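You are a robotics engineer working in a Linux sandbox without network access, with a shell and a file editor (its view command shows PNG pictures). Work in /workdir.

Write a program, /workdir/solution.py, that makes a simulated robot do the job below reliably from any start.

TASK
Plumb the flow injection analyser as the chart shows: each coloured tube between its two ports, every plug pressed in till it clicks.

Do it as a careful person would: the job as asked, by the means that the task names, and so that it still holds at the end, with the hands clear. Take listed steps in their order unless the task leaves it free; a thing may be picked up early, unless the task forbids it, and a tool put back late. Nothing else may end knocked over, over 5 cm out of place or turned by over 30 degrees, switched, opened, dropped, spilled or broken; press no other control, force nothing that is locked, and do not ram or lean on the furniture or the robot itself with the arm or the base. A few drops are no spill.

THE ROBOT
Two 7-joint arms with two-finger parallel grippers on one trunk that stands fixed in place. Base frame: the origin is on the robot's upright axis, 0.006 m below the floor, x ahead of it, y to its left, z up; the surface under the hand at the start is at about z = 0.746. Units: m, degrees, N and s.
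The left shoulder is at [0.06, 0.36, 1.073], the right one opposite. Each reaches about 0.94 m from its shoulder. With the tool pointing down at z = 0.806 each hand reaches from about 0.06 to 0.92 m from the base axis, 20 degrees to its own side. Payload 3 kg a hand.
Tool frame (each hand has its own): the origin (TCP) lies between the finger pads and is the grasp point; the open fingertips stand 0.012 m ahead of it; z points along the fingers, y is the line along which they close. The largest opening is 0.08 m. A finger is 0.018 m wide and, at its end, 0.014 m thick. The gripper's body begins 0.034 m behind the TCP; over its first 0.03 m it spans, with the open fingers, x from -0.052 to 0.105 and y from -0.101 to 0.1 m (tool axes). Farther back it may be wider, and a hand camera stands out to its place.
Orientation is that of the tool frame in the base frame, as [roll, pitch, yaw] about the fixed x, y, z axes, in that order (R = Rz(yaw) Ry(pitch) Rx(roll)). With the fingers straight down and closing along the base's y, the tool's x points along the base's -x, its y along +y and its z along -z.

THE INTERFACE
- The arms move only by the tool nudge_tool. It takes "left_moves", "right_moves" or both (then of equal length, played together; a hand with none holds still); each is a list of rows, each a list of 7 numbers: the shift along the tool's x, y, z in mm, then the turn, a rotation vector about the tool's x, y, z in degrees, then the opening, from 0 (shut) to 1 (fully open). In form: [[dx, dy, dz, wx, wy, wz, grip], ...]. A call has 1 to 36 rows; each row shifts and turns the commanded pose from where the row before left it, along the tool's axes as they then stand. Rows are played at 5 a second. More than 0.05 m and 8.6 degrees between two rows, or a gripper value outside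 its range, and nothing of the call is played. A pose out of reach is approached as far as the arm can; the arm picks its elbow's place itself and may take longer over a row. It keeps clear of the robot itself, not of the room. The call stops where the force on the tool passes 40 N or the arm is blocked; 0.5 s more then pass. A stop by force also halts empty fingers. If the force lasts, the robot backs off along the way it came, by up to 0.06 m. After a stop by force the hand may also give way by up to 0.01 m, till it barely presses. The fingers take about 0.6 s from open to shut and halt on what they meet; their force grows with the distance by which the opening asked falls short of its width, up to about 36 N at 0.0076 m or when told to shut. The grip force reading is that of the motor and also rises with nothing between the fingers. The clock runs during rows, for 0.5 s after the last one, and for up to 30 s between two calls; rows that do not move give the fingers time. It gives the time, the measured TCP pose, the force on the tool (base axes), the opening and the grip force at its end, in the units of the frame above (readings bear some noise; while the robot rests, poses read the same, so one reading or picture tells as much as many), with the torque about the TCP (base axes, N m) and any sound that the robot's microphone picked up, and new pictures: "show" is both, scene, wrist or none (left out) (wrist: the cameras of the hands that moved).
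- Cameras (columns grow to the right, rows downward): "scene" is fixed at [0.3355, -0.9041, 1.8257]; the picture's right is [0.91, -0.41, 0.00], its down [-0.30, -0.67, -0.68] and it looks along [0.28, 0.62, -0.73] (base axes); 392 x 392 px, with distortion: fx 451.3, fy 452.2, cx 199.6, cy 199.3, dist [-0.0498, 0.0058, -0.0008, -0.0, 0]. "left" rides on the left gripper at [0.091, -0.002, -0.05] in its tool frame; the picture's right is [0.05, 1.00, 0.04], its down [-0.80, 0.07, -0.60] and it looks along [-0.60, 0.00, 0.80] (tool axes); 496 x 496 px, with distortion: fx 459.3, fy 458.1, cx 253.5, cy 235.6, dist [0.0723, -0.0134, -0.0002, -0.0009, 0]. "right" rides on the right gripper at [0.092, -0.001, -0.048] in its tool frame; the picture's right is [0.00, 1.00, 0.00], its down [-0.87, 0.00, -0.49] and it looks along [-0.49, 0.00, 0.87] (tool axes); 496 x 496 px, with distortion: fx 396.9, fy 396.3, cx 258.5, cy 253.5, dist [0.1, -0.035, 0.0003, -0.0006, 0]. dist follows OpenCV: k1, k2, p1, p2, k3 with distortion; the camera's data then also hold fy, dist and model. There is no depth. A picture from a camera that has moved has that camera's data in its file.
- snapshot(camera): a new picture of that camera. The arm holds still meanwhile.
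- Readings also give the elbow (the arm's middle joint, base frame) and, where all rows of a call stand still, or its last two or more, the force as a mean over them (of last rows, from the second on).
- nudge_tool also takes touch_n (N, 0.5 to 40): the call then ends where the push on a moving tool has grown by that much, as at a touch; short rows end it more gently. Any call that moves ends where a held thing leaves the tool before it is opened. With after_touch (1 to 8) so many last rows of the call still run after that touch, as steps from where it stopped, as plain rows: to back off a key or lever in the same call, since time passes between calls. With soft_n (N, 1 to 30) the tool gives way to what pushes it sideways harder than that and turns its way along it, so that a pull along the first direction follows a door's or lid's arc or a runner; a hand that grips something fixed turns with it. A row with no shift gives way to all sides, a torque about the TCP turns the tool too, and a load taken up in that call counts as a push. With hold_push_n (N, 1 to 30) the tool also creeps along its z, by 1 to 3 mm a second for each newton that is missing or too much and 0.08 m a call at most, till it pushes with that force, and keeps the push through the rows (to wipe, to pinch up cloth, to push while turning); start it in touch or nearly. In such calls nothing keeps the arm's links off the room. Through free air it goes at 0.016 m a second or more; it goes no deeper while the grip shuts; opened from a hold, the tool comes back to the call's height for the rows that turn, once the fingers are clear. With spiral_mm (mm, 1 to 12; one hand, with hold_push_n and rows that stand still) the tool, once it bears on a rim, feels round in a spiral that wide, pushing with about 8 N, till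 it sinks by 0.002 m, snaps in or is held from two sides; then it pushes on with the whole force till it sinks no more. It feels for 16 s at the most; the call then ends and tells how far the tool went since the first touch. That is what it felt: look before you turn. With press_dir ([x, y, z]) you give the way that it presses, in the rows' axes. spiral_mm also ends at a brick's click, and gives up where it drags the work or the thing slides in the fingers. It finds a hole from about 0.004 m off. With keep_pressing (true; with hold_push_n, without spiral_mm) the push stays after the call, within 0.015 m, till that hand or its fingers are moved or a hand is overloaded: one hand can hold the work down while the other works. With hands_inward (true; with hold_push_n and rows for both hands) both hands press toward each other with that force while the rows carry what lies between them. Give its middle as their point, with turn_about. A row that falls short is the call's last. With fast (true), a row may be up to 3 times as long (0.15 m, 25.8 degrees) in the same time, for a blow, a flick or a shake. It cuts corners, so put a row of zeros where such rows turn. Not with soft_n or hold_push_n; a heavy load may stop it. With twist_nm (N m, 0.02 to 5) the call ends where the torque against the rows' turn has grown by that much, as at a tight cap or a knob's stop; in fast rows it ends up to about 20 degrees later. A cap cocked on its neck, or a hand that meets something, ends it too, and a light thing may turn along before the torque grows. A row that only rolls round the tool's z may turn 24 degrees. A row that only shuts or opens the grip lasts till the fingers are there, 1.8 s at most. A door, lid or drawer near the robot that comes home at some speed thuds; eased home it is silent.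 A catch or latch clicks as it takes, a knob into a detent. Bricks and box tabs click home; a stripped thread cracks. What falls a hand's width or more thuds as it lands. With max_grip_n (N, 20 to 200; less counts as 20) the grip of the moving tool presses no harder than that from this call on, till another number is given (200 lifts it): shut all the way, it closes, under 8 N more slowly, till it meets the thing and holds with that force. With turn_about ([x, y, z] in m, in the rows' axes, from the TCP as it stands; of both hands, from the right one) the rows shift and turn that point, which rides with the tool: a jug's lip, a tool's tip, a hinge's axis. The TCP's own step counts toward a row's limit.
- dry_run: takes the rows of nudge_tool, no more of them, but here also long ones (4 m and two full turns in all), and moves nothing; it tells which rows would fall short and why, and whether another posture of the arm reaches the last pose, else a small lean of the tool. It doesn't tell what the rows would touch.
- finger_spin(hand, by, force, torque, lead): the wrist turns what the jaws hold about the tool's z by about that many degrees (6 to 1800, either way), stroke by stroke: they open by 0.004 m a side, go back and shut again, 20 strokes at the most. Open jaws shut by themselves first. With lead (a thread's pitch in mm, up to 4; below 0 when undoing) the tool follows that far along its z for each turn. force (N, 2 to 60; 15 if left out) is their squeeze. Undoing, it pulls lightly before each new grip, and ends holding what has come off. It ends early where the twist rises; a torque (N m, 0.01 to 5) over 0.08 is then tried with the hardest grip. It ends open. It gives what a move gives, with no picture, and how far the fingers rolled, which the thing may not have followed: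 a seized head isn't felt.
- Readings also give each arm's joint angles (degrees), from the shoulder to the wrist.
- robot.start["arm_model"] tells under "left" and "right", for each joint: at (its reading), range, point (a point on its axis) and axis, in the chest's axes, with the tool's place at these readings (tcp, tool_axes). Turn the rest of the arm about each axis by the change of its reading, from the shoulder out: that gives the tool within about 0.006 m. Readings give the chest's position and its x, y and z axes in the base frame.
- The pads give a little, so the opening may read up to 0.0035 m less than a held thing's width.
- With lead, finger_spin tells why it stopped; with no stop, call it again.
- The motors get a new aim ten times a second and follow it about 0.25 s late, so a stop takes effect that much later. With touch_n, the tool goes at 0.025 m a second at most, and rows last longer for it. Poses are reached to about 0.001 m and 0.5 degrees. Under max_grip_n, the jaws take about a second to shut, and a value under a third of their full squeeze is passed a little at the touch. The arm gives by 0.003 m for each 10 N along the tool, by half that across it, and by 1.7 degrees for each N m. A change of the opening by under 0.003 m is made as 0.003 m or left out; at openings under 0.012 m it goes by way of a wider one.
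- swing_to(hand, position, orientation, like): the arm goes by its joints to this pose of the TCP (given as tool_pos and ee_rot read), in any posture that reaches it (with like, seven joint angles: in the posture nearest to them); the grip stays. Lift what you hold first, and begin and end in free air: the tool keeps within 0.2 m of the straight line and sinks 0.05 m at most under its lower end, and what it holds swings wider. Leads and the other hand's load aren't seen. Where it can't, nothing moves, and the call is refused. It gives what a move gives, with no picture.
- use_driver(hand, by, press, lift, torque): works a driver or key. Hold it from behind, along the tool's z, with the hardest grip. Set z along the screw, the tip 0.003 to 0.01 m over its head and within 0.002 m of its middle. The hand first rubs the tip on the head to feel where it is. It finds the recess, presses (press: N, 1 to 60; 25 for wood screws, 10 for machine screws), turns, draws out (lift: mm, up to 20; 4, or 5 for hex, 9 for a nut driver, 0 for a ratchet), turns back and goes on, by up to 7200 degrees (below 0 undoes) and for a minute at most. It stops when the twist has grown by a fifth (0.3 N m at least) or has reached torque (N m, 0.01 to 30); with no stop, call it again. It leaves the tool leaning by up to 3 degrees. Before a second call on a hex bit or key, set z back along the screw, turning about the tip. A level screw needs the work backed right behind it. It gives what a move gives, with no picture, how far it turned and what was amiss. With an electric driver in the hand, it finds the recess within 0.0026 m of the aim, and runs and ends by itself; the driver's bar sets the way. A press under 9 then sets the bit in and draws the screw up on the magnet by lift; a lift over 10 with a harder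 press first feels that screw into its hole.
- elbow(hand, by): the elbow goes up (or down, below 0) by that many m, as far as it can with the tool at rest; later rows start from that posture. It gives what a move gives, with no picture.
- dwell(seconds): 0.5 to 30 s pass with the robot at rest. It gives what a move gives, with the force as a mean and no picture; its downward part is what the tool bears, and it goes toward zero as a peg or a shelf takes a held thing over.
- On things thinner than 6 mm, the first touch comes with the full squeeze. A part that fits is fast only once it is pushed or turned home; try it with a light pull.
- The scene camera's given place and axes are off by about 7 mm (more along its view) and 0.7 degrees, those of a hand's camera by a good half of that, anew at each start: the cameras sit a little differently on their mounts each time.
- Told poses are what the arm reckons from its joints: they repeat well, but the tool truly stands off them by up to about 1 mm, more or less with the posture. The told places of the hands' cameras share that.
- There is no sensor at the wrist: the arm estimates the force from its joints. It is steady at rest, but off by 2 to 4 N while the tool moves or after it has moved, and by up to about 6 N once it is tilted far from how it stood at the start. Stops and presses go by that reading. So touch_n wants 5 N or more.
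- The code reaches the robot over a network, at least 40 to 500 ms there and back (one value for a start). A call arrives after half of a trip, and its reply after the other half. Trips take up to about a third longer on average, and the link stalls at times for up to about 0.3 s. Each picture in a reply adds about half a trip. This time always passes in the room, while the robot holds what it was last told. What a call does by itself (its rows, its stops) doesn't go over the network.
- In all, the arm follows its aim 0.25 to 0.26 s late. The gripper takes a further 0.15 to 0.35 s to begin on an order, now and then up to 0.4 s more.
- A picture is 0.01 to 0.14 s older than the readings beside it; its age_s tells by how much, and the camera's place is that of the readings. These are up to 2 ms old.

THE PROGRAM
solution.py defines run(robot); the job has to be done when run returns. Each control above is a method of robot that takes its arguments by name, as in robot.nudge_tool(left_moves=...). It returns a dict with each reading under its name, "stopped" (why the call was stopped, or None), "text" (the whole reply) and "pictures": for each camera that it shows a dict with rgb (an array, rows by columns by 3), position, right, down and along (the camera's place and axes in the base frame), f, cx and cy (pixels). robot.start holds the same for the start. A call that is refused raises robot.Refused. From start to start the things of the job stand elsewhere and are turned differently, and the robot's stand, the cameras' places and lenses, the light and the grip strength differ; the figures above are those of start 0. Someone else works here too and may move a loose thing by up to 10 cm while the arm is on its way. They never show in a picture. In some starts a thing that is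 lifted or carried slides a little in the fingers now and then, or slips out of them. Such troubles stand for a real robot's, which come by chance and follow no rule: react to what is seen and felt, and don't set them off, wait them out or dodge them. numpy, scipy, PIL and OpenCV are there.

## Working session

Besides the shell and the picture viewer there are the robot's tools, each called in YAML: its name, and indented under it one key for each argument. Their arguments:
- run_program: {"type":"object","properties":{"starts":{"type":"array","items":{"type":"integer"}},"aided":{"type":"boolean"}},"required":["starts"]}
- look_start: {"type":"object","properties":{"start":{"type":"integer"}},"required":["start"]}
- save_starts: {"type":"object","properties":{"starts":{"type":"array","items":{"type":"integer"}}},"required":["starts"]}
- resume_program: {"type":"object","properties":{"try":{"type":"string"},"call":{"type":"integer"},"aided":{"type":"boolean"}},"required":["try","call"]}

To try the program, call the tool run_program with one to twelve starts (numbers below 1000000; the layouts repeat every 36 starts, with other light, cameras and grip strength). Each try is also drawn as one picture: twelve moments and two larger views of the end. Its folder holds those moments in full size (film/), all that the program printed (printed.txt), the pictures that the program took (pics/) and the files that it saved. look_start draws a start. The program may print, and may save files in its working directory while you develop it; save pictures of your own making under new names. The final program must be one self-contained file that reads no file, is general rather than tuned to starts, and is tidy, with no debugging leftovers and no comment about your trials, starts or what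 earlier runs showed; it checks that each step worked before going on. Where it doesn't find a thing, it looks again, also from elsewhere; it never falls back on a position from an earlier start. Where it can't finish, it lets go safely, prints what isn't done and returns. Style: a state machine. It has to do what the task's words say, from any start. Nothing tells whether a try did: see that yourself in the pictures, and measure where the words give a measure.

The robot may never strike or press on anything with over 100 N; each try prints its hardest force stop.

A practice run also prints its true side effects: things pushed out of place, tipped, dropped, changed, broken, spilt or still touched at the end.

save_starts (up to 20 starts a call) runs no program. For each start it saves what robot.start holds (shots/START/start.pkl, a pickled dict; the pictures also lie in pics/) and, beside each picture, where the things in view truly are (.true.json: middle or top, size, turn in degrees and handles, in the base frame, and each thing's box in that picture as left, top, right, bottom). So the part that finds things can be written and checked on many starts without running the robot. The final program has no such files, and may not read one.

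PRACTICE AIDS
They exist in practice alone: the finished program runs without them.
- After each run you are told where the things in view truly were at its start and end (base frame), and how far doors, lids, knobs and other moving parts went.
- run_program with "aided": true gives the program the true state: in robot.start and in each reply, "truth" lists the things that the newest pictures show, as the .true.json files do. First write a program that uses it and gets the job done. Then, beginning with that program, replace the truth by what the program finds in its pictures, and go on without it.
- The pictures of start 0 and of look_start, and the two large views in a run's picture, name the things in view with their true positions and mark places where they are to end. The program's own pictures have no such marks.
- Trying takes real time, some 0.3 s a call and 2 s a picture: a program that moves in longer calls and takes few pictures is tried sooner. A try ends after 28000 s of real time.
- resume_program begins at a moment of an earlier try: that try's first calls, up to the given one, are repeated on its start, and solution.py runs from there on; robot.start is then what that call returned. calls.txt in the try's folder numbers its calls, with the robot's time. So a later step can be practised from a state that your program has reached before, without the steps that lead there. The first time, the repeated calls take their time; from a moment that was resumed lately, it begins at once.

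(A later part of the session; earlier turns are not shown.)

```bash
    G['out'].append('!'+t.split(':')[-1].strip()[:22]+'!' if 'all tubes' not in t else '');G['bad']+='all tubes' not in t
_step=Job.step
def step(j,state):
    G['job']=j;n=G['state']=state.__name__
    if n=='next_tube': G['bent']=0;G['out'].append('\n   '+str(j.waiting()[:1])[2:5])
    if n in AB: G['out'].append(AB[n])
    if n=='bring_first': G['bent']+=1;G['out'].append(j.plan.fitter[0]+'%.1f'%j.plan.cost)
    if n=='release': G['out'].append(f'{j.seat.port[0]}{j.seat.port[1]}:{j.seat.yaw:.0f}/{j.seat.slant}')
    if n in('catch','change_hands','hand_over','bring_first','bring_second','line_up') and rng.random()<SLIP:
        h=G['slipped']=list(j.holds)[rng.integers(len(j.holds))];G['out'].append('~slip')
        if len(j.holds)==1 and not j.seated: drop(j,j.rig.pose(h).p)
        j.setbacks.append(n);r=_step(j,j.take_stock);G['slipped']=None;return r
    if ARG.get('halt')==n and G.get('prev')==n: G['halt']=1;return None
    t=time.process_time();r=_step(j,state);G['cpu'][n]+=time.process_time()-t
    if n=='put_down' and j.colour in j.lying: drop(j,j.lying[j.colour]);G['bent']+=1
    return r
Job.step=step
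def play(s):
    base=s%100;P=Panel(PAN[base]);plugs={c:[Pose(*p) for p in v] for c,v in LAY[base].items()}
    ch,half,bott=ROOMS.get(base) or ((np.array([.96,-.24,P.table+.13]),chart_pose(EX,-14).R),CHART_HALF,ROOMS[0][2])
    if s>=100:
        r=np.random.default_rng(s);v=P.values.copy();v[0]=min(v[0]+r.uniform(-.04,.02),.765);v[1]+=r.uniform(-.03,.03);v[3]=r.uniform(-33,33);P=Panel(v)
        for c,(a,b) in plugs.items():
            m=Pose(a.p+r.uniform(-.02,.02,3)*[1,1,0],turn(UP,r.uniform(-25,25))).then(Pose(-a.p,np.eye(3)));plugs[c]=[m.then(a),m.then(b)]
    G.update(panel=P,plugs=plugs,chart=(Pose(*ch),half),bott=bott,out=[],bad=0,bent=0,cpu=collections.Counter())
    f=Fake(base if s<100 else s%24);t=time.process_time()
    try: Job(f).run()
    except Exception: traceback.print_exc();G['bad']+=1
    txt=' '.join(G['out']).split('\n')
    builtins.print(s,P.values[:4].round(2),f'sim {f.t:.0f} cpu {time.process_time()-t:.0f}',dict(f.n),*['\n'+l[:330] for l in txt if '!' in l or VERB and len(l)>8],flush=True)
    if VERB: builtins.print({k:round(v) for k,v in G['cpu'].items() if v>1})
if __name__=='__main__':
    for s in sys.argv[1:]:
        if s.isdigit(): play(int(s))
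E
cat > t_lay.py <<'E'
from off import *
out={};ROOMS=L('v/rooms.pkl')
for s in S7:
    V,P,tz=load7(s)
    pal={h:Palette([v for v in V if v.hand==h and v not in V[2:4]],P) for h in HANDS}
    sc=[b for n,b in analyser_parts(P).items() if n!='housing']
    if s in ROOMS: sc.append(Body.block(Pose(*ROOMS[s][0]),-ROOMS[s][1]-.01,ROOMS[s][1]+.01))
    class R: start=L(f'shots/{s}/start.pkl')
    rig=Rig(R);out[s]={};o=[]
    for v in V[:2]: c=rig.chains[v.hand];tool=v.told.then(c.camera.inverse());v.bodies=[arm_body(c,c.reach(tool),tool,.08)]
    for col in COLOURS:
        r=[find_lying(Witness(v,pal[v.hand],col,P.scale),P,sc,[]) for v in V[:2]]
        b=max(r,key=lambda fits:sum(f.score-SURE for f in fits));out[s][col]=[tuple(f.plug) for f in (b*2)[:2]]
        o.append(col[:3]+':'+'|'.join(','.join(f'{f.score:.2f}' for f in x) for x in r))
    print(s,*o)
pickle.dump(out,open('v/lay.pkl','wb'))
E
export OMP_NUM_THREADS=1; python t_lay.py && timeout 500 python fake.py 0 v
```

```text
0 red:1.16,1.16| ora:|1.08,0.99 yel:|1.05,1.01 gre:1.11,1.11| blu:0.77,0.74|1.10,1.09 pur:1.14,1.12| bla:1.06,1.01|0.77
1 red:1.10,1.10| ora:0.93|1.12,1.09 yel:|1.03,1.00 gre:1.05,1.01| blu:0.90|1.15,0.98 pur:1.07,0.98| bla:1.13,1.10|0.84,0.83
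2 red:1.13,1.08| ora:|1.03,1.00 yel:|0.98,0.97 gre:1.10,1.09| blu:0.72,0.67|0.98,0.95 pur:1.08,1.07| bla:1.11,1.09|0.78
3 red:1.14,1.10| ora:|1.01,1.00 yel:|1.03,1.00 gre:1.09,1.08| blu:|1.15,1.15 pur:1.13,1.13| bla:1.14,1.13|0.82,0.80
5 red:1.00,0.84|0.86,0.84 ora:|1.12,1.09 yel:|1.01,0.97 gre:1.06,1.05| blu:0.74|1.12,0.96 pur:0.98,0.97| bla:0.90,0.87|0.81,0.79
6 red:1.13,1.10| ora:|1.04,0.99 yel:|0.99,0.97 gre:1.11,1.08| blu:|1.19,1.18 pur:1.11,1.10| bla:1.14,1.13|0.74
7 red:1.08,1.08| ora:|0.94,0.93 yel:|0.99,0.97 gre:1.08,1.08| blu:|0.93,0.93 pur:1.13,1.07| bla:1.04,0.98|0.64,0.62
9 red:1.11,1.07| ora:|1.00,1.00 yel:|0.99,0.97 gre:1.09,1.09| blu:0.90,0.65|1.14,1.13 pur:1.09,1.02| bla:1.12,1.09|0.79,0.74
15 red:1.14,1.12| ora:|1.10,1.09 yel:|1.09,1.05 gre:1.18,1.17| blu:|1.18,1.18 pur:1.13,1.13| bla:1.11,1.11|0.80,0.74
16 red:1.15,1.15| ora:|1.06,1.05 yel:|1.02,1.01 gre:1.18,1.17| blu:1.04|1.15,1.13 pur:1.21,1.19| bla:1.04,1.03|
20 red:1.16,1.15|1.14 ora:|1.05,0.92 yel:|1.02,0.98 gre:1.13,1.13|0.64 blu:|1.15,1.15 pur:1.14,1.13| bla:1.13,1.11|0.80
22 red:1.10,1.07| ora:|1.07,1.04 yel:|1.00,0.94 gre:1.06,1.04| blu:|1.01,0.99 pur:1.12,1.07| bla:0.89,0.73|0.83,0.64
0 [  0.67  -0.04   0.79 -19.2 ] sim 4 cpu 0 {'call': 1, 'pic': 2}
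{}Traceback (most recent call last):
  File "/workdir/fake.py", line 86, in play
    try: Job(f).run()
         ~~~~~~~~~~^^
  File "/workdir/src/i_job.py", line 27, in run
    state = self.step(state)
  File "/workdir/fake.py", line 73, in step
    t=time.process_time();r=_step(j,state);G['cpu'][n]+=time.process_time()-t
                            ~~~~~^^^^^^^^^
  File "/workdir/src/i_job.py", line 33, in step
    following = state()
  File "/workdir/src/i_job.py", line 159, in survey
    panel = find_panel(views, rig.floor + PANEL_HEIGHT)
  File "/workdir/src/b_panel.py", line 67, in find_panel
    return fit_pattern([ring for view in views for ring in find_rings(view, grid, 0.95)], PORT_PITCH, 0.012)
                                                           ~~~~~~~~~~^^^^^^^^^^^^^^^^^^
  File "/workdir/src/b_panel.py", line 41, in find_rings
    return [grid[i, j] for i, j in peaks(ring_match(view, grid, 0.001, scale) * view.shows(grid, 8), 0.68, 15)]
                                         ~~~~~~~~~~^^^^^^^^^^^^^^^^^^^^^^^^^^
  File "/workdir/src/b_panel.py", line 35, in ring_match
    grey = np.pad(view.sample(grid).mean(-1), half, mode="edge")
                  ~~~~~~~~~~~^^^^^^
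  File "/workdir/fake.py", line 35, in sample
    def sample(s,p,im=None): return np.zeros(p.shape[:2]) if im.ndim==2 else np.ones((*p.shape[:2],4))
                                                             ^^^^^^^
AttributeError: 'NoneType' object has no attribute 'ndim'
```

```bash
cd /workdir && ls && wc -l src/*.py && cat build.py && cat off.py && cat fake.py
```

```text
build.py
ed.py
fake.py
mont.py
mv.py
off.py
old
pd.py
pics
pr.py
runs
see.py
shots
solution.py
src
start0
t_b.py
t_b2.py
t_comp.py
t_dims.py
t_gap.py
t_kin.py
t_lay.py
t_lying.py
t_null.py
t_ob.py
t_panel.py
t_plan.py
t_sh.py
t_v.py
tab.py
tl.py
v
vl.py
why.py
x1.py
  168 src/a_base.py
  146 src/b_panel.py
   88 src/c_colour.py
  244 src/d_plug.py
   76 src/e_kin.py
   93 src/f_body.py
  249 src/g_rig.py
  150 src/h_plan.py
  667 src/i_job.py
   90 src/z_debug.py
 1971 total
# usage: build.py [final] [resume RUN CALL] [extra.py ...]
import sys,glob,base64,zlib
a=sys.argv[1:]
s=''.join(open(f).read() for f in sorted(glob.glob('src/[a-y]_*.py')))
if 'final' not in a:
    s+=open('src/z_debug.py').read()
    if 'resume' in a:
        i=a.index('resume');n=int(a[i+2])
        s+=f"RESUME = ({n}, {base64.b64encode(zlib.compress(open(f'{a[i+1]}/s{n:04d}.pkl','rb').read()))!r})\n"
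    for f in a:
        if f.endswith('.py'): s+=open(f).read()
        elif '=' in f: s+=f+'\n'
compile(s,'solution.py','exec'); open('solution.py','w').write(s); print(len(s.splitlines()),'lines')
import glob,pickle,time,re,os,sys
MODS=sorted(f for f in glob.glob('/workdir/src/[a-y]_*.py'))
for _f in MODS: exec(compile(open(_f).read(),_f,'exec'))
from PIL import Image
np.set_printoptions(precision=4,suppress=True,linewidth=200)
S7=[0,1,2,3,5,6,7,9,15,16,20,22]
def L(f): return pickle.load(open(f,'rb'))
def load7(s):
    pv,fx,tz=L(f'v/cal{s}.pkl')
    fs=sorted(glob.glob(f'runs/007_start{s}/*.pkl'))
    V=[View(L(f),h,fx[h]) for f in fs for h in [f.split('_')[-1][:-4]] if h in fx]
    return V,Panel(pv),tz
def save(im,f='v/a.png'): Image.fromarray(np.clip(im,0,255).astype(np.uint8)).save(f)
def rect(v,pose,xr,yr,res,grid=0.02):
    g=pose.out(level_grid(xr,yr,0,res)); im=np.ascontiguousarray(v.sample(g)*v.shows(g)[...,None]).astype(np.uint8)
    if grid:
        ov=im.copy()
        for t in np.arange(np.ceil(yr[0]/grid)*grid,yr[1],grid):
            u=int(round((t-yr[0])/res)); cv2.line(ov,(u,0),(u,9999),(0,255,255),1); cv2.putText(im,f'{t*1000:.0f}',(u,10),0,0.35,(255,0,0))
        for t in np.arange(np.ceil(xr[0]/grid)*grid,xr[1],grid):
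            u=int(round((t-xr[0])/res)); cv2.line(ov,(0,u),(9999,u),(0,255,255),1); cv2.putText(im,f'{t*1000:.0f}',(0,u),0,0.35,(255,0,0))
        im=cv2.addWeighted(im,.8,ov,.2,0)
    return im
def tile(ims,cols):
    ims=[np.dstack([i]*3) if i.ndim==2 else i for i in ims]
    ims=ims+[ims[0]*0]*(-len(ims)%cols)
    return np.vstack([np.hstack(ims[i:i+cols]) for i in range(0,len(ims),cols)])
def tool_of(st,h): return Pose(np.array(st[h+'_tool_pos']),Rotation.from_euler('xyz',st[h+'_ee_rot'],degrees=True).as_matrix())

def draw(w,plug,size=360,half=None,others=()):
    v=w.view; c=v.project(plug.p+plug.R[:,2]*.004); half=half or max(12,0.026*v.focal[0]/norm(plug.p-v.eye.p))
    k=size/2/half; M=np.array([[k,0,size/2-k*c[0]],[0,k,size/2-k*c[1]]])
    im=cv2.warpAffine(v.rgb,M,(size,size),flags=cv2.INTER_CUBIC)
    for q,col in [(o,(255,255,0)) for o in others]+[(plug,None)]:
        P=w.outline(q.p[None],q.R[None,:,2])[0][0]; wt=w.weights(q.p,q.R[:,2])
        for u,x in zip(v.project(P)*k+M[:,2],wt): cv2.circle(im,tuple(np.clip(u,-999,999).round().astype(int).tolist()),1 if col else 2,col or ((0,255,0) if x else (255,0,255)),-1)
    return im
def label(im,t):
    for i,l in enumerate(t.split('\n')):
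        cv2.putText(im,l,(3,12+13*i),0,0.42,(0,0,0),3);cv2.putText(im,l,(3,12+13*i),0,0.42,(255,255,255),1)
    return im
class _U(pickle.Unpickler):
    def persistent_load(self,n): return None if n=='_robot' else globals()[n]
def U(f): return _U(open(f,'rb')).load()
def state_of(run): return U(sorted(glob.glob(run+'/s[0-9]*.pkl'))[-1])[0]
def witnesses(run,rec,st):
    ws=[]
    for n,eye in rec['views']:
        v=U(f'{run}/v{n:04d}.pkl'); v.eye=eye; ws.append(Witness(v,st['palettes'][v.hand],rec['colour'],st['panel'].scale))
    return ws
def moves(run):
    f=open(run+'/moves.pkl','rb');out=[]
    while True:
        try: out.append(_U(f).load())
        except EOFError: return out
# kinematic stand-in: fake.py starts... [slip=p] [v]
from off import *
import json,collections,builtins,traceback
ARG=dict(a.split('=') for a in sys.argv[1:] if '=' in a); SLIP=float(ARG.get('slip',0)); VERB='v' in sys.argv
PAN=L('v/panels.pkl');ROOMS=L('v/rooms.pkl');LAY=L('v/lay.pkl')
LINKS={'blue':((0,0),(1,0)),'yellow':((0,1),(1,1)),'red':((0,2),(2,1)),'green':((1,2),(2,0)),'orange':((2,2),(3,0)),'purple':((3,1),(4,0)),'black':((4,1),(4,2))}
class Fake:
    class Refused(Exception): pass
    def __init__(s,n):
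        s.start=L(f'shots/{n}/start.pkl');r=Rig(s);s.ch=r.chains;s.q={h:r.joints(h) for h in HANDS};s.P={h:r.pose(h) for h in HANDS};s.w=dict.fromkeys(HANDS,.08);s.t=0;s.n=collections.Counter()
    def reply(s,text=''):
        d=dict(stopped=None,text=text,time=s.t)
        for h in HANDS: d.update({h+'_tool_pos':s.P[h].p,h+'_ee_rot':Rotation.from_matrix(s.P[h].R).as_euler('xyz',degrees=True),h+'_joint angles':np.degrees(s.q[h]),h+'_width':s.w[h],h+'_ft_force':[0,0,0]})
        return d
    def dwell(s,seconds): s.t+=seconds;return s.reply()
    def swing_to(s,hand,position,orientation,like):
        q=s.ch[hand].solve(s.P[hand],np.radians(like))
        if q is None: s.n['badswing']+=1;raise s.Refused('swing')
        dev=norm(s.ch[hand].forward((q+s.q[hand])/2)[0].p-s.P[hand].p);s.n['dev']=max(s.n['dev'],round(dev*1000))
        s.q[hand]=q;s.t+=2;s.n['swing']+=1;return s.reply()
    def nudge_tool(s,**k):
        s.n['call']+=1;s.t+=.8
        for h in HANDS:
            for r in np.array(k.get(h+'_moves',[])):
                if norm(r[:3])>50 or norm(r[3:6])>8.6: raise s.Refused('row too long')
                P=s.P[h].then(Pose(r[:3]/1000,Rotation.from_rotvec(r[3:6],degrees=True).as_matrix()));q=s.ch[h].solve(P,s.q[h])
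                if q is None: return s.reply()
                s.P[h],s.q[h],s.w[h]=P,q,max(r[6]*.08,.012)
        s.t+=.2*max(len(k.get(h+'_moves',[])) for h in HANDS)
        return s.reply('heard: snap' if G['state']=='press' and G['job'].tip_to_port()[2]>.007 else '')
G={};rng=np.random.default_rng(int(ARG.get('seed',0)))
class Dummy:
    def __init__(s,hand=None): s.hand=hand;s.view=s;s.image=np.zeros((2,2,4))
    def correct(s,*a): pass
    def sample(s,p,im=None): return np.zeros(p.shape[:2]) if im.ndim==2 else np.ones((*p.shape[:2],4))
def look(s,h): s.robot.t+=.6;s.robot.n['pic']+=1;return Dummy(h)
Rig.look=look
def Witness(v,p,c,k): d=Dummy(v.hand);d.colour=c;return d
Palette=lambda *a:0;find_panel=lambda *a:G['panel'];calibrate=lambda v,p:(p,{h:np.zeros(6) for h in HANDS},0)
read_chart=lambda *a:(LINKS,*G['chart']);track=lambda v,p,*a:p;anchor=lambda *a:True;sight_port=lambda *a:None
find_standing=lambda v,*a:Body(Pose(np.zeros(3),np.eye(3)),G['bott']*(1 if v.hand=='left' else 9),edges=G['bott']*(1 if v.hand=='left' else 9))
find_lying=lambda w,*a:[Fit(p,1,[1]) for p in G['plugs'][w.colour]]
trace_tube=lambda w,p,l:[Pose(p.backed(.022+.005*i).p-UP*min(.005,.0007*i),frame(p.R[:,2],UP)) for i in range(12)]
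def noisy(p,mm,deg): return Pose(p.out(rng.normal(size=3)*mm/1000),p.R@Rotation.from_rotvec(rng.normal(size=3)*deg,degrees=True).as_matrix())
locate=lambda w,g,sp,sl:Fit(noisy(g,np.array([.7,.2,.7])*(sp is IN_FINGERS),np.array([.5,float(ARG.get('lean',3)),0])*(sp is IN_FINGERS)),1,[1])
fit_plug=lambda w,g,*a:Fit(noisy(g,1,[2,2,0]),1,[1])
def find_hanging(w,top):
    j=G['job'];(h,hold),=j.holds.items();b=G['bent'];tc=hold.kind!='rear' and hold.grip.R[2,0]<0
    p=j.rig.pose(h).out([.04 if tc else -.03,0,0])-hold.hang*UP;d=heading(rng.uniform(0,360));tilt=[rng.uniform(5,15),rng.uniform(25,65),rng.uniform(50,130)][min(b,2)]
    ax=-UP*np.cos(np.radians(tilt))+d*np.sin(np.radians(tilt))
    return Fit(Pose(p+rng.normal(size=3)*tilt/5000*[1,1,0]+UP*tilt**2/200000,frame(ax,EX)),1,[1])
Job.grips=lambda s,h,hold:h!=G.get('slipped')
def drop(j,at):
    for _ in range(99):
        c=at+rng.normal(size=3)*.03;ps=[Pose(c+.04*heading(a),frame(heading(a+rng.normal()*40),UP)).at_height(j.panel.table+.0065) for a in rng.uniform(0,360,2)]
        if not j.panel.covers([p.p for p in ps]).any(): break
    G['plugs'][j.colour]=[p.at_height(j.panel.z+.0065) if j.panel.covers(p.p) else p for p in ps]
AB=dict(search='se',pick='PK',catch='CA',change_hands='CH',hand_over='HO',bring_first='B1',bring_second='B2',release='OK',unplug='UN',put_down='PD')
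def print(t):
    G['out'].append('!'+t.split(':')[-1].strip()[:22]+'!' if 'all tubes' not in t else '');G['bad']+='all tubes' not in t
_step=Job.step
def step(j,state):
    G['job']=j;n=G['state']=state.__name__
    if n=='next_tube': G['bent']=0;G['out'].append('\n   '+str(j.waiting()[:1])[2:5])
    if n in AB: G['out'].append(AB[n])
    if n=='bring_first': G['bent']+=1;G['out'].append(j.plan.fitter[0]+'%.1f'%j.plan.cost)
    if n=='release': G['out'].append(f'{j.seat.port[0]}{j.seat.port[1]}:{j.seat.yaw:.0f}/{j.seat.slant}')
    if n in('catch','change_hands','hand_over','bring_first','bring_second','line_up') and rng.random()<SLIP:
        h=G['slipped']=list(j.holds)[rng.integers(len(j.holds))];G['out'].append('~slip')
        if len(j.holds)==1 and not j.seated: drop(j,j.rig.pose(h).p)
        j.setbacks.append(n);r=_step(j,j.take_stock);G['slipped']=None;return r
    if ARG.get('halt')==n and G.get('prev')==n: G['halt']=1;return None
    t=time.process_time();r=_step(j,state);G['cpu'][n]+=time.process_time()-t
    if n=='put_down' and j.colour in j.lying: drop(j,j.lying[j.colour]);G['bent']+=1
    return r
Job.step=step
def play(s):
    base=s%100;P=Panel(PAN[base]);plugs={c:[Pose(*p) for p in v] for c,v in LAY[base].items()}
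    ch,half,bott=ROOMS.get(base) or ((np.array([.96,-.24,P.table+.13]),chart_pose(EX,-14).R),CHART_HALF,ROOMS[0][2])
    if s>=100:
        r=np.random.default_rng(s);v=P.values.copy();v[0]=min(v[0]+r.uniform(-.04,.02),.765);v[1]+=r.uniform(-.03,.03);v[3]=r.uniform(-33,33);P=Panel(v)
        for c,(a,b) in plugs.items():
            m=Pose(a.p+r.uniform(-.02,.02,3)*[1,1,0],turn(UP,r.uniform(-25,25))).then(Pose(-a.p,np.eye(3)));plugs[c]=[m.then(a),m.then(b)]
    G.update(panel=P,plugs=plugs,chart=(Pose(*ch),half),bott=bott,out=[],bad=0,bent=0,cpu=collections.Counter())
    f=Fake(base if s<100 else s%24);t=time.process_time()
    try: Job(f).run()
    except Exception: traceback.print_exc();G['bad']+=1
    txt=' '.join(G['out']).split('\n')
    builtins.print(s,P.values[:4].round(2),f'sim {f.t:.0f} cpu {time.process_time()-t:.0f}',dict(f.n),*['\n'+l[:330] for l in txt if '!' in l or VERB and len(l)>8],flush=True)
    if VERB: builtins.print({k:round(v) for k,v in G['cpu'].items() if v>1})
if __name__=='__main__':
    for s in sys.argv[1:]:
        if s.isdigit(): play(int(s))
```

```bash
cd /workdir && cat src/a_*.py src/b_*.py
```

```text
"""Plumbs the flow injection analyser as its chart shows.

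The plugs lie flat and the ports face up, so the two hands work together. The
helper takes a plug by its front and offers it; the fitter takes it from behind,
in line with its fingers, and presses it home. A state machine (class Job) picks
each step from what the hands hold and from what is seated, so that a slip or a
miss only leads back to an earlier state.

Lengths are in metres and angles in degrees.
"""
import contextlib
import functools
import itertools
from collections import namedtuple

import cv2
import numpy as np
from scipy import ndimage
from scipy.optimize import least_squares, linear_sum_assignment
from scipy.spatial import cKDTree
from scipy.spatial.distance import cdist
from scipy.spatial.transform import Rotation

# ---------------------------------------------------------------- geometry

EX, EY, UP = np.eye(3)
HANDS = ("left", "right")
SIDE = {"left": 1.0, "right": -1.0}
OTHER = {"left": "right", "right": "left"}


def unit(v):
    v = np.asarray(v, float)
    return v / np.maximum(np.linalg.norm(v, axis=-1, keepdims=True), 1e-12)


def norm(v):
    return np.linalg.norm(v, axis=-1)


def turn(axis, degrees):
    return Rotation.from_rotvec(unit(axis) * np.radians(degrees)).as_matrix()


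def heading(degrees):
    return np.array([np.cos(np.radians(degrees)), np.sin(np.radians(degrees)), 0.0])


def bearing(v):
    return float(np.degrees(np.arctan2(v[1], v[0])))


def wrap(degrees):
    return (degrees + 180.0) % 360.0 - 180.0


def angle_between(a, b):
    return float(np.degrees(np.arccos(np.clip(unit(a) @ unit(b), -1.0, 1.0))))


def frame(z, x):
    """Axes with this z, and with x as near to the given one as can be."""
    z = unit(z)
    x = unit(x - z * (x @ z))
    return np.column_stack([x, np.cross(z, x), z])


def fingers_down(yaw, tilt=0.0):
    """Tool axes whose camera faces along `yaw`; `tilt` swings the fingers that way."""
    return turn(UP, yaw) @ np.diag([-1.0, 1.0, -1.0]) @ turn(EY, -tilt)


class Pose(namedtuple("Pose", "p R")):
    """A place p with axes R (as columns)."""

    def out(self, points):
        return np.asarray(points) @ self.R.T + self.p

    def into(self, points):
        return (np.asarray(points) - self.p) @ self.R

    def shifted(self, by):
        return Pose(self.p + by, self.R)

    def backed(self, by):
        return Pose(self.p - self.R[:, 2] * by, self.R)

    def at_height(self, z):
        return Pose(np.array([self.p[0], self.p[1], z]), self.R)

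    def turned(self, axis, degrees):
        """Turned about one of its own axes."""
        return Pose(self.p, self.R @ turn(axis, degrees))

    def then(self, local):
        return Pose(self.out(local.p), self.R @ local.R)

    def inverse(self):
        return Pose(-self.p @ self.R, self.R.T)

    def step_to(self, other):
        """The shift in mm and the turn that lead to the other pose, in this one's axes."""
        spin = Rotation.from_matrix(self.R.T @ other.R).as_rotvec(degrees=True)
        return np.concatenate([1000 * self.into(other.p), spin])


# ---------------------------------------------------------------- cameras


class View:
    """A picture with its camera model; `fix` corrects the camera's mount; `bodies` are the arms then."""

    def __init__(self, picture, hand, fix, bodies=()):
        self.rgb = np.ascontiguousarray(picture["rgb"])
        self.hand, self.bodies = hand, bodies
        self.focal = np.array([picture["f"], picture.get("fy", picture["f"])], float)
        self.middle = np.array([picture["cx"], picture["cy"]], float)
        self.dist = np.array(picture.get("dist", np.zeros(5)), float)
        axes = np.column_stack([picture["right"], picture["down"], picture["along"]])
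        self.told = Pose(np.array(picture["position"], float), Rotation.from_matrix(axes).as_matrix())
        self.correct(fix)

    def correct(self, fix):
        self.eye = Pose(self.told.out(fix[:3]), self.told.R @ Rotation.from_rotvec(fix[3:]).as_matrix())

    def project(self, points):
        local = self.eye.into(points)
        depth = np.maximum(local[..., 2], 1e-4)
        x, y = local[..., 0] / depth, local[..., 1] / depth
        k1, k2, p1, p2 = self.dist[:4]
        r2 = np.minimum(x * x + y * y, 1.5)
        gain = 1.0 + k1 * r2 + k2 * r2 * r2
        xc, yc = np.clip(x, -1.0, 1.0), np.clip(y, -1.0, 1.0)
        u = x * gain + 2 * p1 * xc * yc + p2 * (r2 + 2 * xc * xc)
        v = y * gain + p1 * (r2 + 2 * yc * yc) + 2 * p2 * xc * yc
        return np.stack([u, v], -1) * self.focal + self.middle

    def shows(self, points, margin=2.0):
        uv = self.project(points)
        size = np.array(self.rgb.shape[1::-1])
        return np.all((uv > margin) & (uv < size - 1 - margin), -1)

    def rays(self, pixels):
        flat = ((np.asarray(pixels, float) - self.middle) / self.focal).reshape(-1, 1, 2)
        flat = cv2.undistortPoints(flat, np.eye(3), self.dist).reshape(-1, 2)
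        return unit(np.column_stack([flat, np.ones(len(flat))]) @ self.eye.R.T)

    def onto(self, pixels, z):
        """Where these pixels' rays meet the level plane at height z."""
        rays = self.rays(pixels)
        return self.eye.p + rays * ((z - self.eye.p[2]) / np.minimum(rays[:, 2:], -1e-3))

    def sample(self, points, image=None):
        """The image's values at a 2-D array of points in space."""
        uv = np.clip(self.project(points), -10, 2000).astype(np.float32)
        image = self.rgb.astype(np.float32) if image is None else image
        return cv2.remap(image, uv[..., 0], uv[..., 1], cv2.INTER_LINEAR, borderMode=cv2.BORDER_REPLICATE)


def level_grid(x_range, y_range, z, step):
    x, y = np.meshgrid(np.arange(*x_range, step), np.arange(*y_range, step), indexing="ij")
    return np.stack([x, y, np.full_like(x, z)], -1)


def peaks(score, floor, size):
    return np.argwhere((score == ndimage.maximum_filter(score, size)) & (score > floor))


# ---------------------------------------------------------------- the analyser

# Ports as (column, row): PUMP is column 0, and row 0 is at the back.
PORTS = [(c, r) for c in range(5) for r in range(3) if (c, r) != (3, 2)]
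PORT_PITCH = np.array([0.05, 0.07])
RING_RADIUS, BORE_RADIUS = 0.009, 0.0025
TABLE_GUESS = 0.74
PANEL_HALF, PANEL_HEIGHT = np.array([0.085, 0.18]), 0.046


class Panel:
    """The analyser's top. Its frame sits on the middle port, x to the back, y to PUMP."""

    def __init__(self, values):
        self.values = np.array(values, float)
        self.yaw = float(values[3])
        self.pose = Pose(self.values[:3], turn(UP, self.yaw))
        self.pitch = self.values[4:6]
        self.scale = float(self.pitch[1] / PORT_PITCH[1])
        self.z = float(values[2])
        self.table = self.z - PANEL_HEIGHT * self.scale

    def port(self, port):
        return self.pose.out([(1 - port[1]) * self.pitch[0], (2 - port[0]) * self.pitch[1], 0.0])

    def covers(self, points):
        return np.all(np.abs(self.pose.into(points)[..., :2]) < PANEL_HALF * self.scale, axis=-1)


def ring_match(view, grid, step, scale):
    """How much each point of a level grid looks like the middle of a port."""
    half = int(round(0.0112 / step))
    radius = np.hypot(*np.mgrid[-half:half + 1, -half:half + 1]) * step / scale
    ring = 0.2 * np.tanh((radius - RING_RADIUS) / 0.0007) + 0.22 * np.tanh((radius - BORE_RADIUS) / 0.0007)
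    grey = np.pad(view.sample(grid).mean(-1), half, mode="edge")
    return cv2.matchTemplate(grey, ring.astype(np.float32), cv2.TM_CCOEFF_NORMED)


def find_rings(view, grid, scale):
    """The places on this level grid, of 1 mm steps, at which a ring shows."""
    return [grid[i, j] for i, j in peaks(ring_match(view, grid, 0.001, scale) * view.shows(grid, 8), 0.68, 15)]


def fit_pattern(marks, pitch, slack):
    """Lays the pattern of ports over these marks in a level plane; None if it doesn't fit."""
    if len(marks) < len(PORTS) - 1:
        return None
    tree = cKDTree(marks)
    cells = np.array([[1 - r, 2 - c, 0] for c, r in PORTS]) * [*pitch, 0]
    best, best_score = None, len(PORTS) - 2.0
    for a, b in itertools.permutations(marks, 2):
        yaw = wrap(bearing(b - a) - 90.0)
        scale = norm(b - a) / (3 * pitch[1])
        if not 0.8 < scale < 1.12 or abs(yaw) > 80:
            continue
        turned = cells @ turn(UP, yaw).T * scale
        origins = a - turned
        scores = np.clip(1 - (tree.query(origins[:, None] + turned)[0] / slack) ** 2, 0, 1).sum(1)
        if scores.max() > best_score:
            best, best_score = Panel([*origins[scores.argmax()], yaw, *pitch * scale]), scores.max()
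    return best


def find_panel(views, z):
    """The analyser's top, from the rings that show at about this height; or None."""
    grid = level_grid((0.35, 0.95), (-0.45, 0.5), z, 0.001)
    return fit_pattern([ring for view in views for ring in find_rings(view, grid, 0.95)], PORT_PITCH, 0.012)


def sight_port(view, place, scale, reach=0.004, floor=0.85):
    """The middle of the ring that shows near this place, or None."""
    step = 0.0004
    if not view.shows(place + 0.011 * np.array([EX, -EX, EY, -EY])).all():
        return None
    span = (-reach - 0.012, reach + 0.012)
    grid = place + level_grid(span, span, 0.0, step)
    score = ring_match(view, grid, step, scale)
    i, j = np.unravel_index(np.argmax(score * (norm(grid - place) < reach)), score.shape)
    if score[i, j] < floor or score[i, j] < score[i - 1:i + 2, j - 1:j + 2].max(initial=2.0 * (i * j == 0)):
        return None
    shift = [(a - c) / (2 * min(a - 2 * b + c, -1e-9)) for a, b, c in (score[i - 1:i + 2, j], score[i, j - 1:j + 2])]
    return grid[i, j] + step * np.array([*shift, 0.0])


def track(view, panel, ports):
    """The panel as it now stands, judged by these free ports; the same one unless it has clearly moved."""
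    grid = panel.pose.out(level_grid((-0.17, 0.17), (-0.26, 0.26), 0.0, 0.001))
    rings = [sight_port(view, ring, panel.scale) for ring in find_rings(view, grid, panel.scale)]
    rings = np.reshape([ring for ring in rings if ring is not None], (-1, 3))
    places = np.reshape([panel.port(port) for port in ports], (-1, 3))

    def matches(shift):
        return np.nonzero(cdist(rings, places + shift) < 0.009)

    shifts = [np.zeros(3), *(rings[:, None] - places).reshape(-1, 3)]
    seen, known = matches(max(shifts, key=lambda shift: len(matches(shift)[0]) - min(norm(shift) / 0.02, 1.5)))
    now, was = rings[seen], places[known]
    if norm(now - was).max(initial=0.0) < 0.0015:
        return panel
    a, b = was - was.mean(0), now - now.mean(0)
    turned = np.degrees(np.cross(a, b)[:, 2].sum() / (np.sum(a * a) + 0.02 ** 2))
    middle = now.mean(0) + turn(UP, turned) @ (panel.pose.p - was.mean(0))
    return Panel([*middle, panel.yaw + turned, *panel.pitch])


def anchor(view, panel, ports):
    """Shifts a view so that the first of these ports that it shows lies where it belongs; False if none shows."""
    for port in ports:
        sighted = sight_port(view, panel.port(port), panel.scale)
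        if sighted is not None:
            view.eye = view.eye.shifted(panel.port(port) - sighted)
            return True
    return False


def calibrate(views, panel):
    """Solves for the panel and both cameras' mounts together from all sighted ports.

    Gives the panel, the mounts' corrections and the mean miss in pixels.
    """
    sightings = []
    for view in views:
        seen = {port: sight_port(view, panel.port(port), panel.scale, 0.018, 0.75) for port in PORTS}
        seen = {port: view.project(place) for port, place in seen.items() if place is not None}
        if seen:
            sightings.append((view, list(seen), np.array(list(seen.values()))))
    spread = np.tile([0.003, 0.003, 0.008, 0.006, 0.006, 0.006], 2)

    def unpack(x):
        return Panel(x[:6]), dict(zip(HANDS, (x[6:18] * spread).reshape(2, 6)))

    def misses(x):
        guess, fixes = unpack(x)
        out = []
        for (view, ports, pixels), slack in zip(sightings, x[18:].reshape(-1, 3)):
            view.correct(fixes[view.hand])
            places = np.array([guess.port(port) for port in ports]) + slack * 0.0003
            out.append((view.project(places) - pixels).ravel())
        return np.concatenate(out)

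    start = np.concatenate([panel.values, np.zeros(12 + 3 * len(sightings))])
    x = least_squares(lambda x: np.concatenate([misses(x) / 0.15, x[6:]]), start,
                      loss="soft_l1", f_scale=2.5, x_scale="jac", max_nfev=40).x
    return (*unpack(x), float(np.abs(misses(x)).mean()))
```

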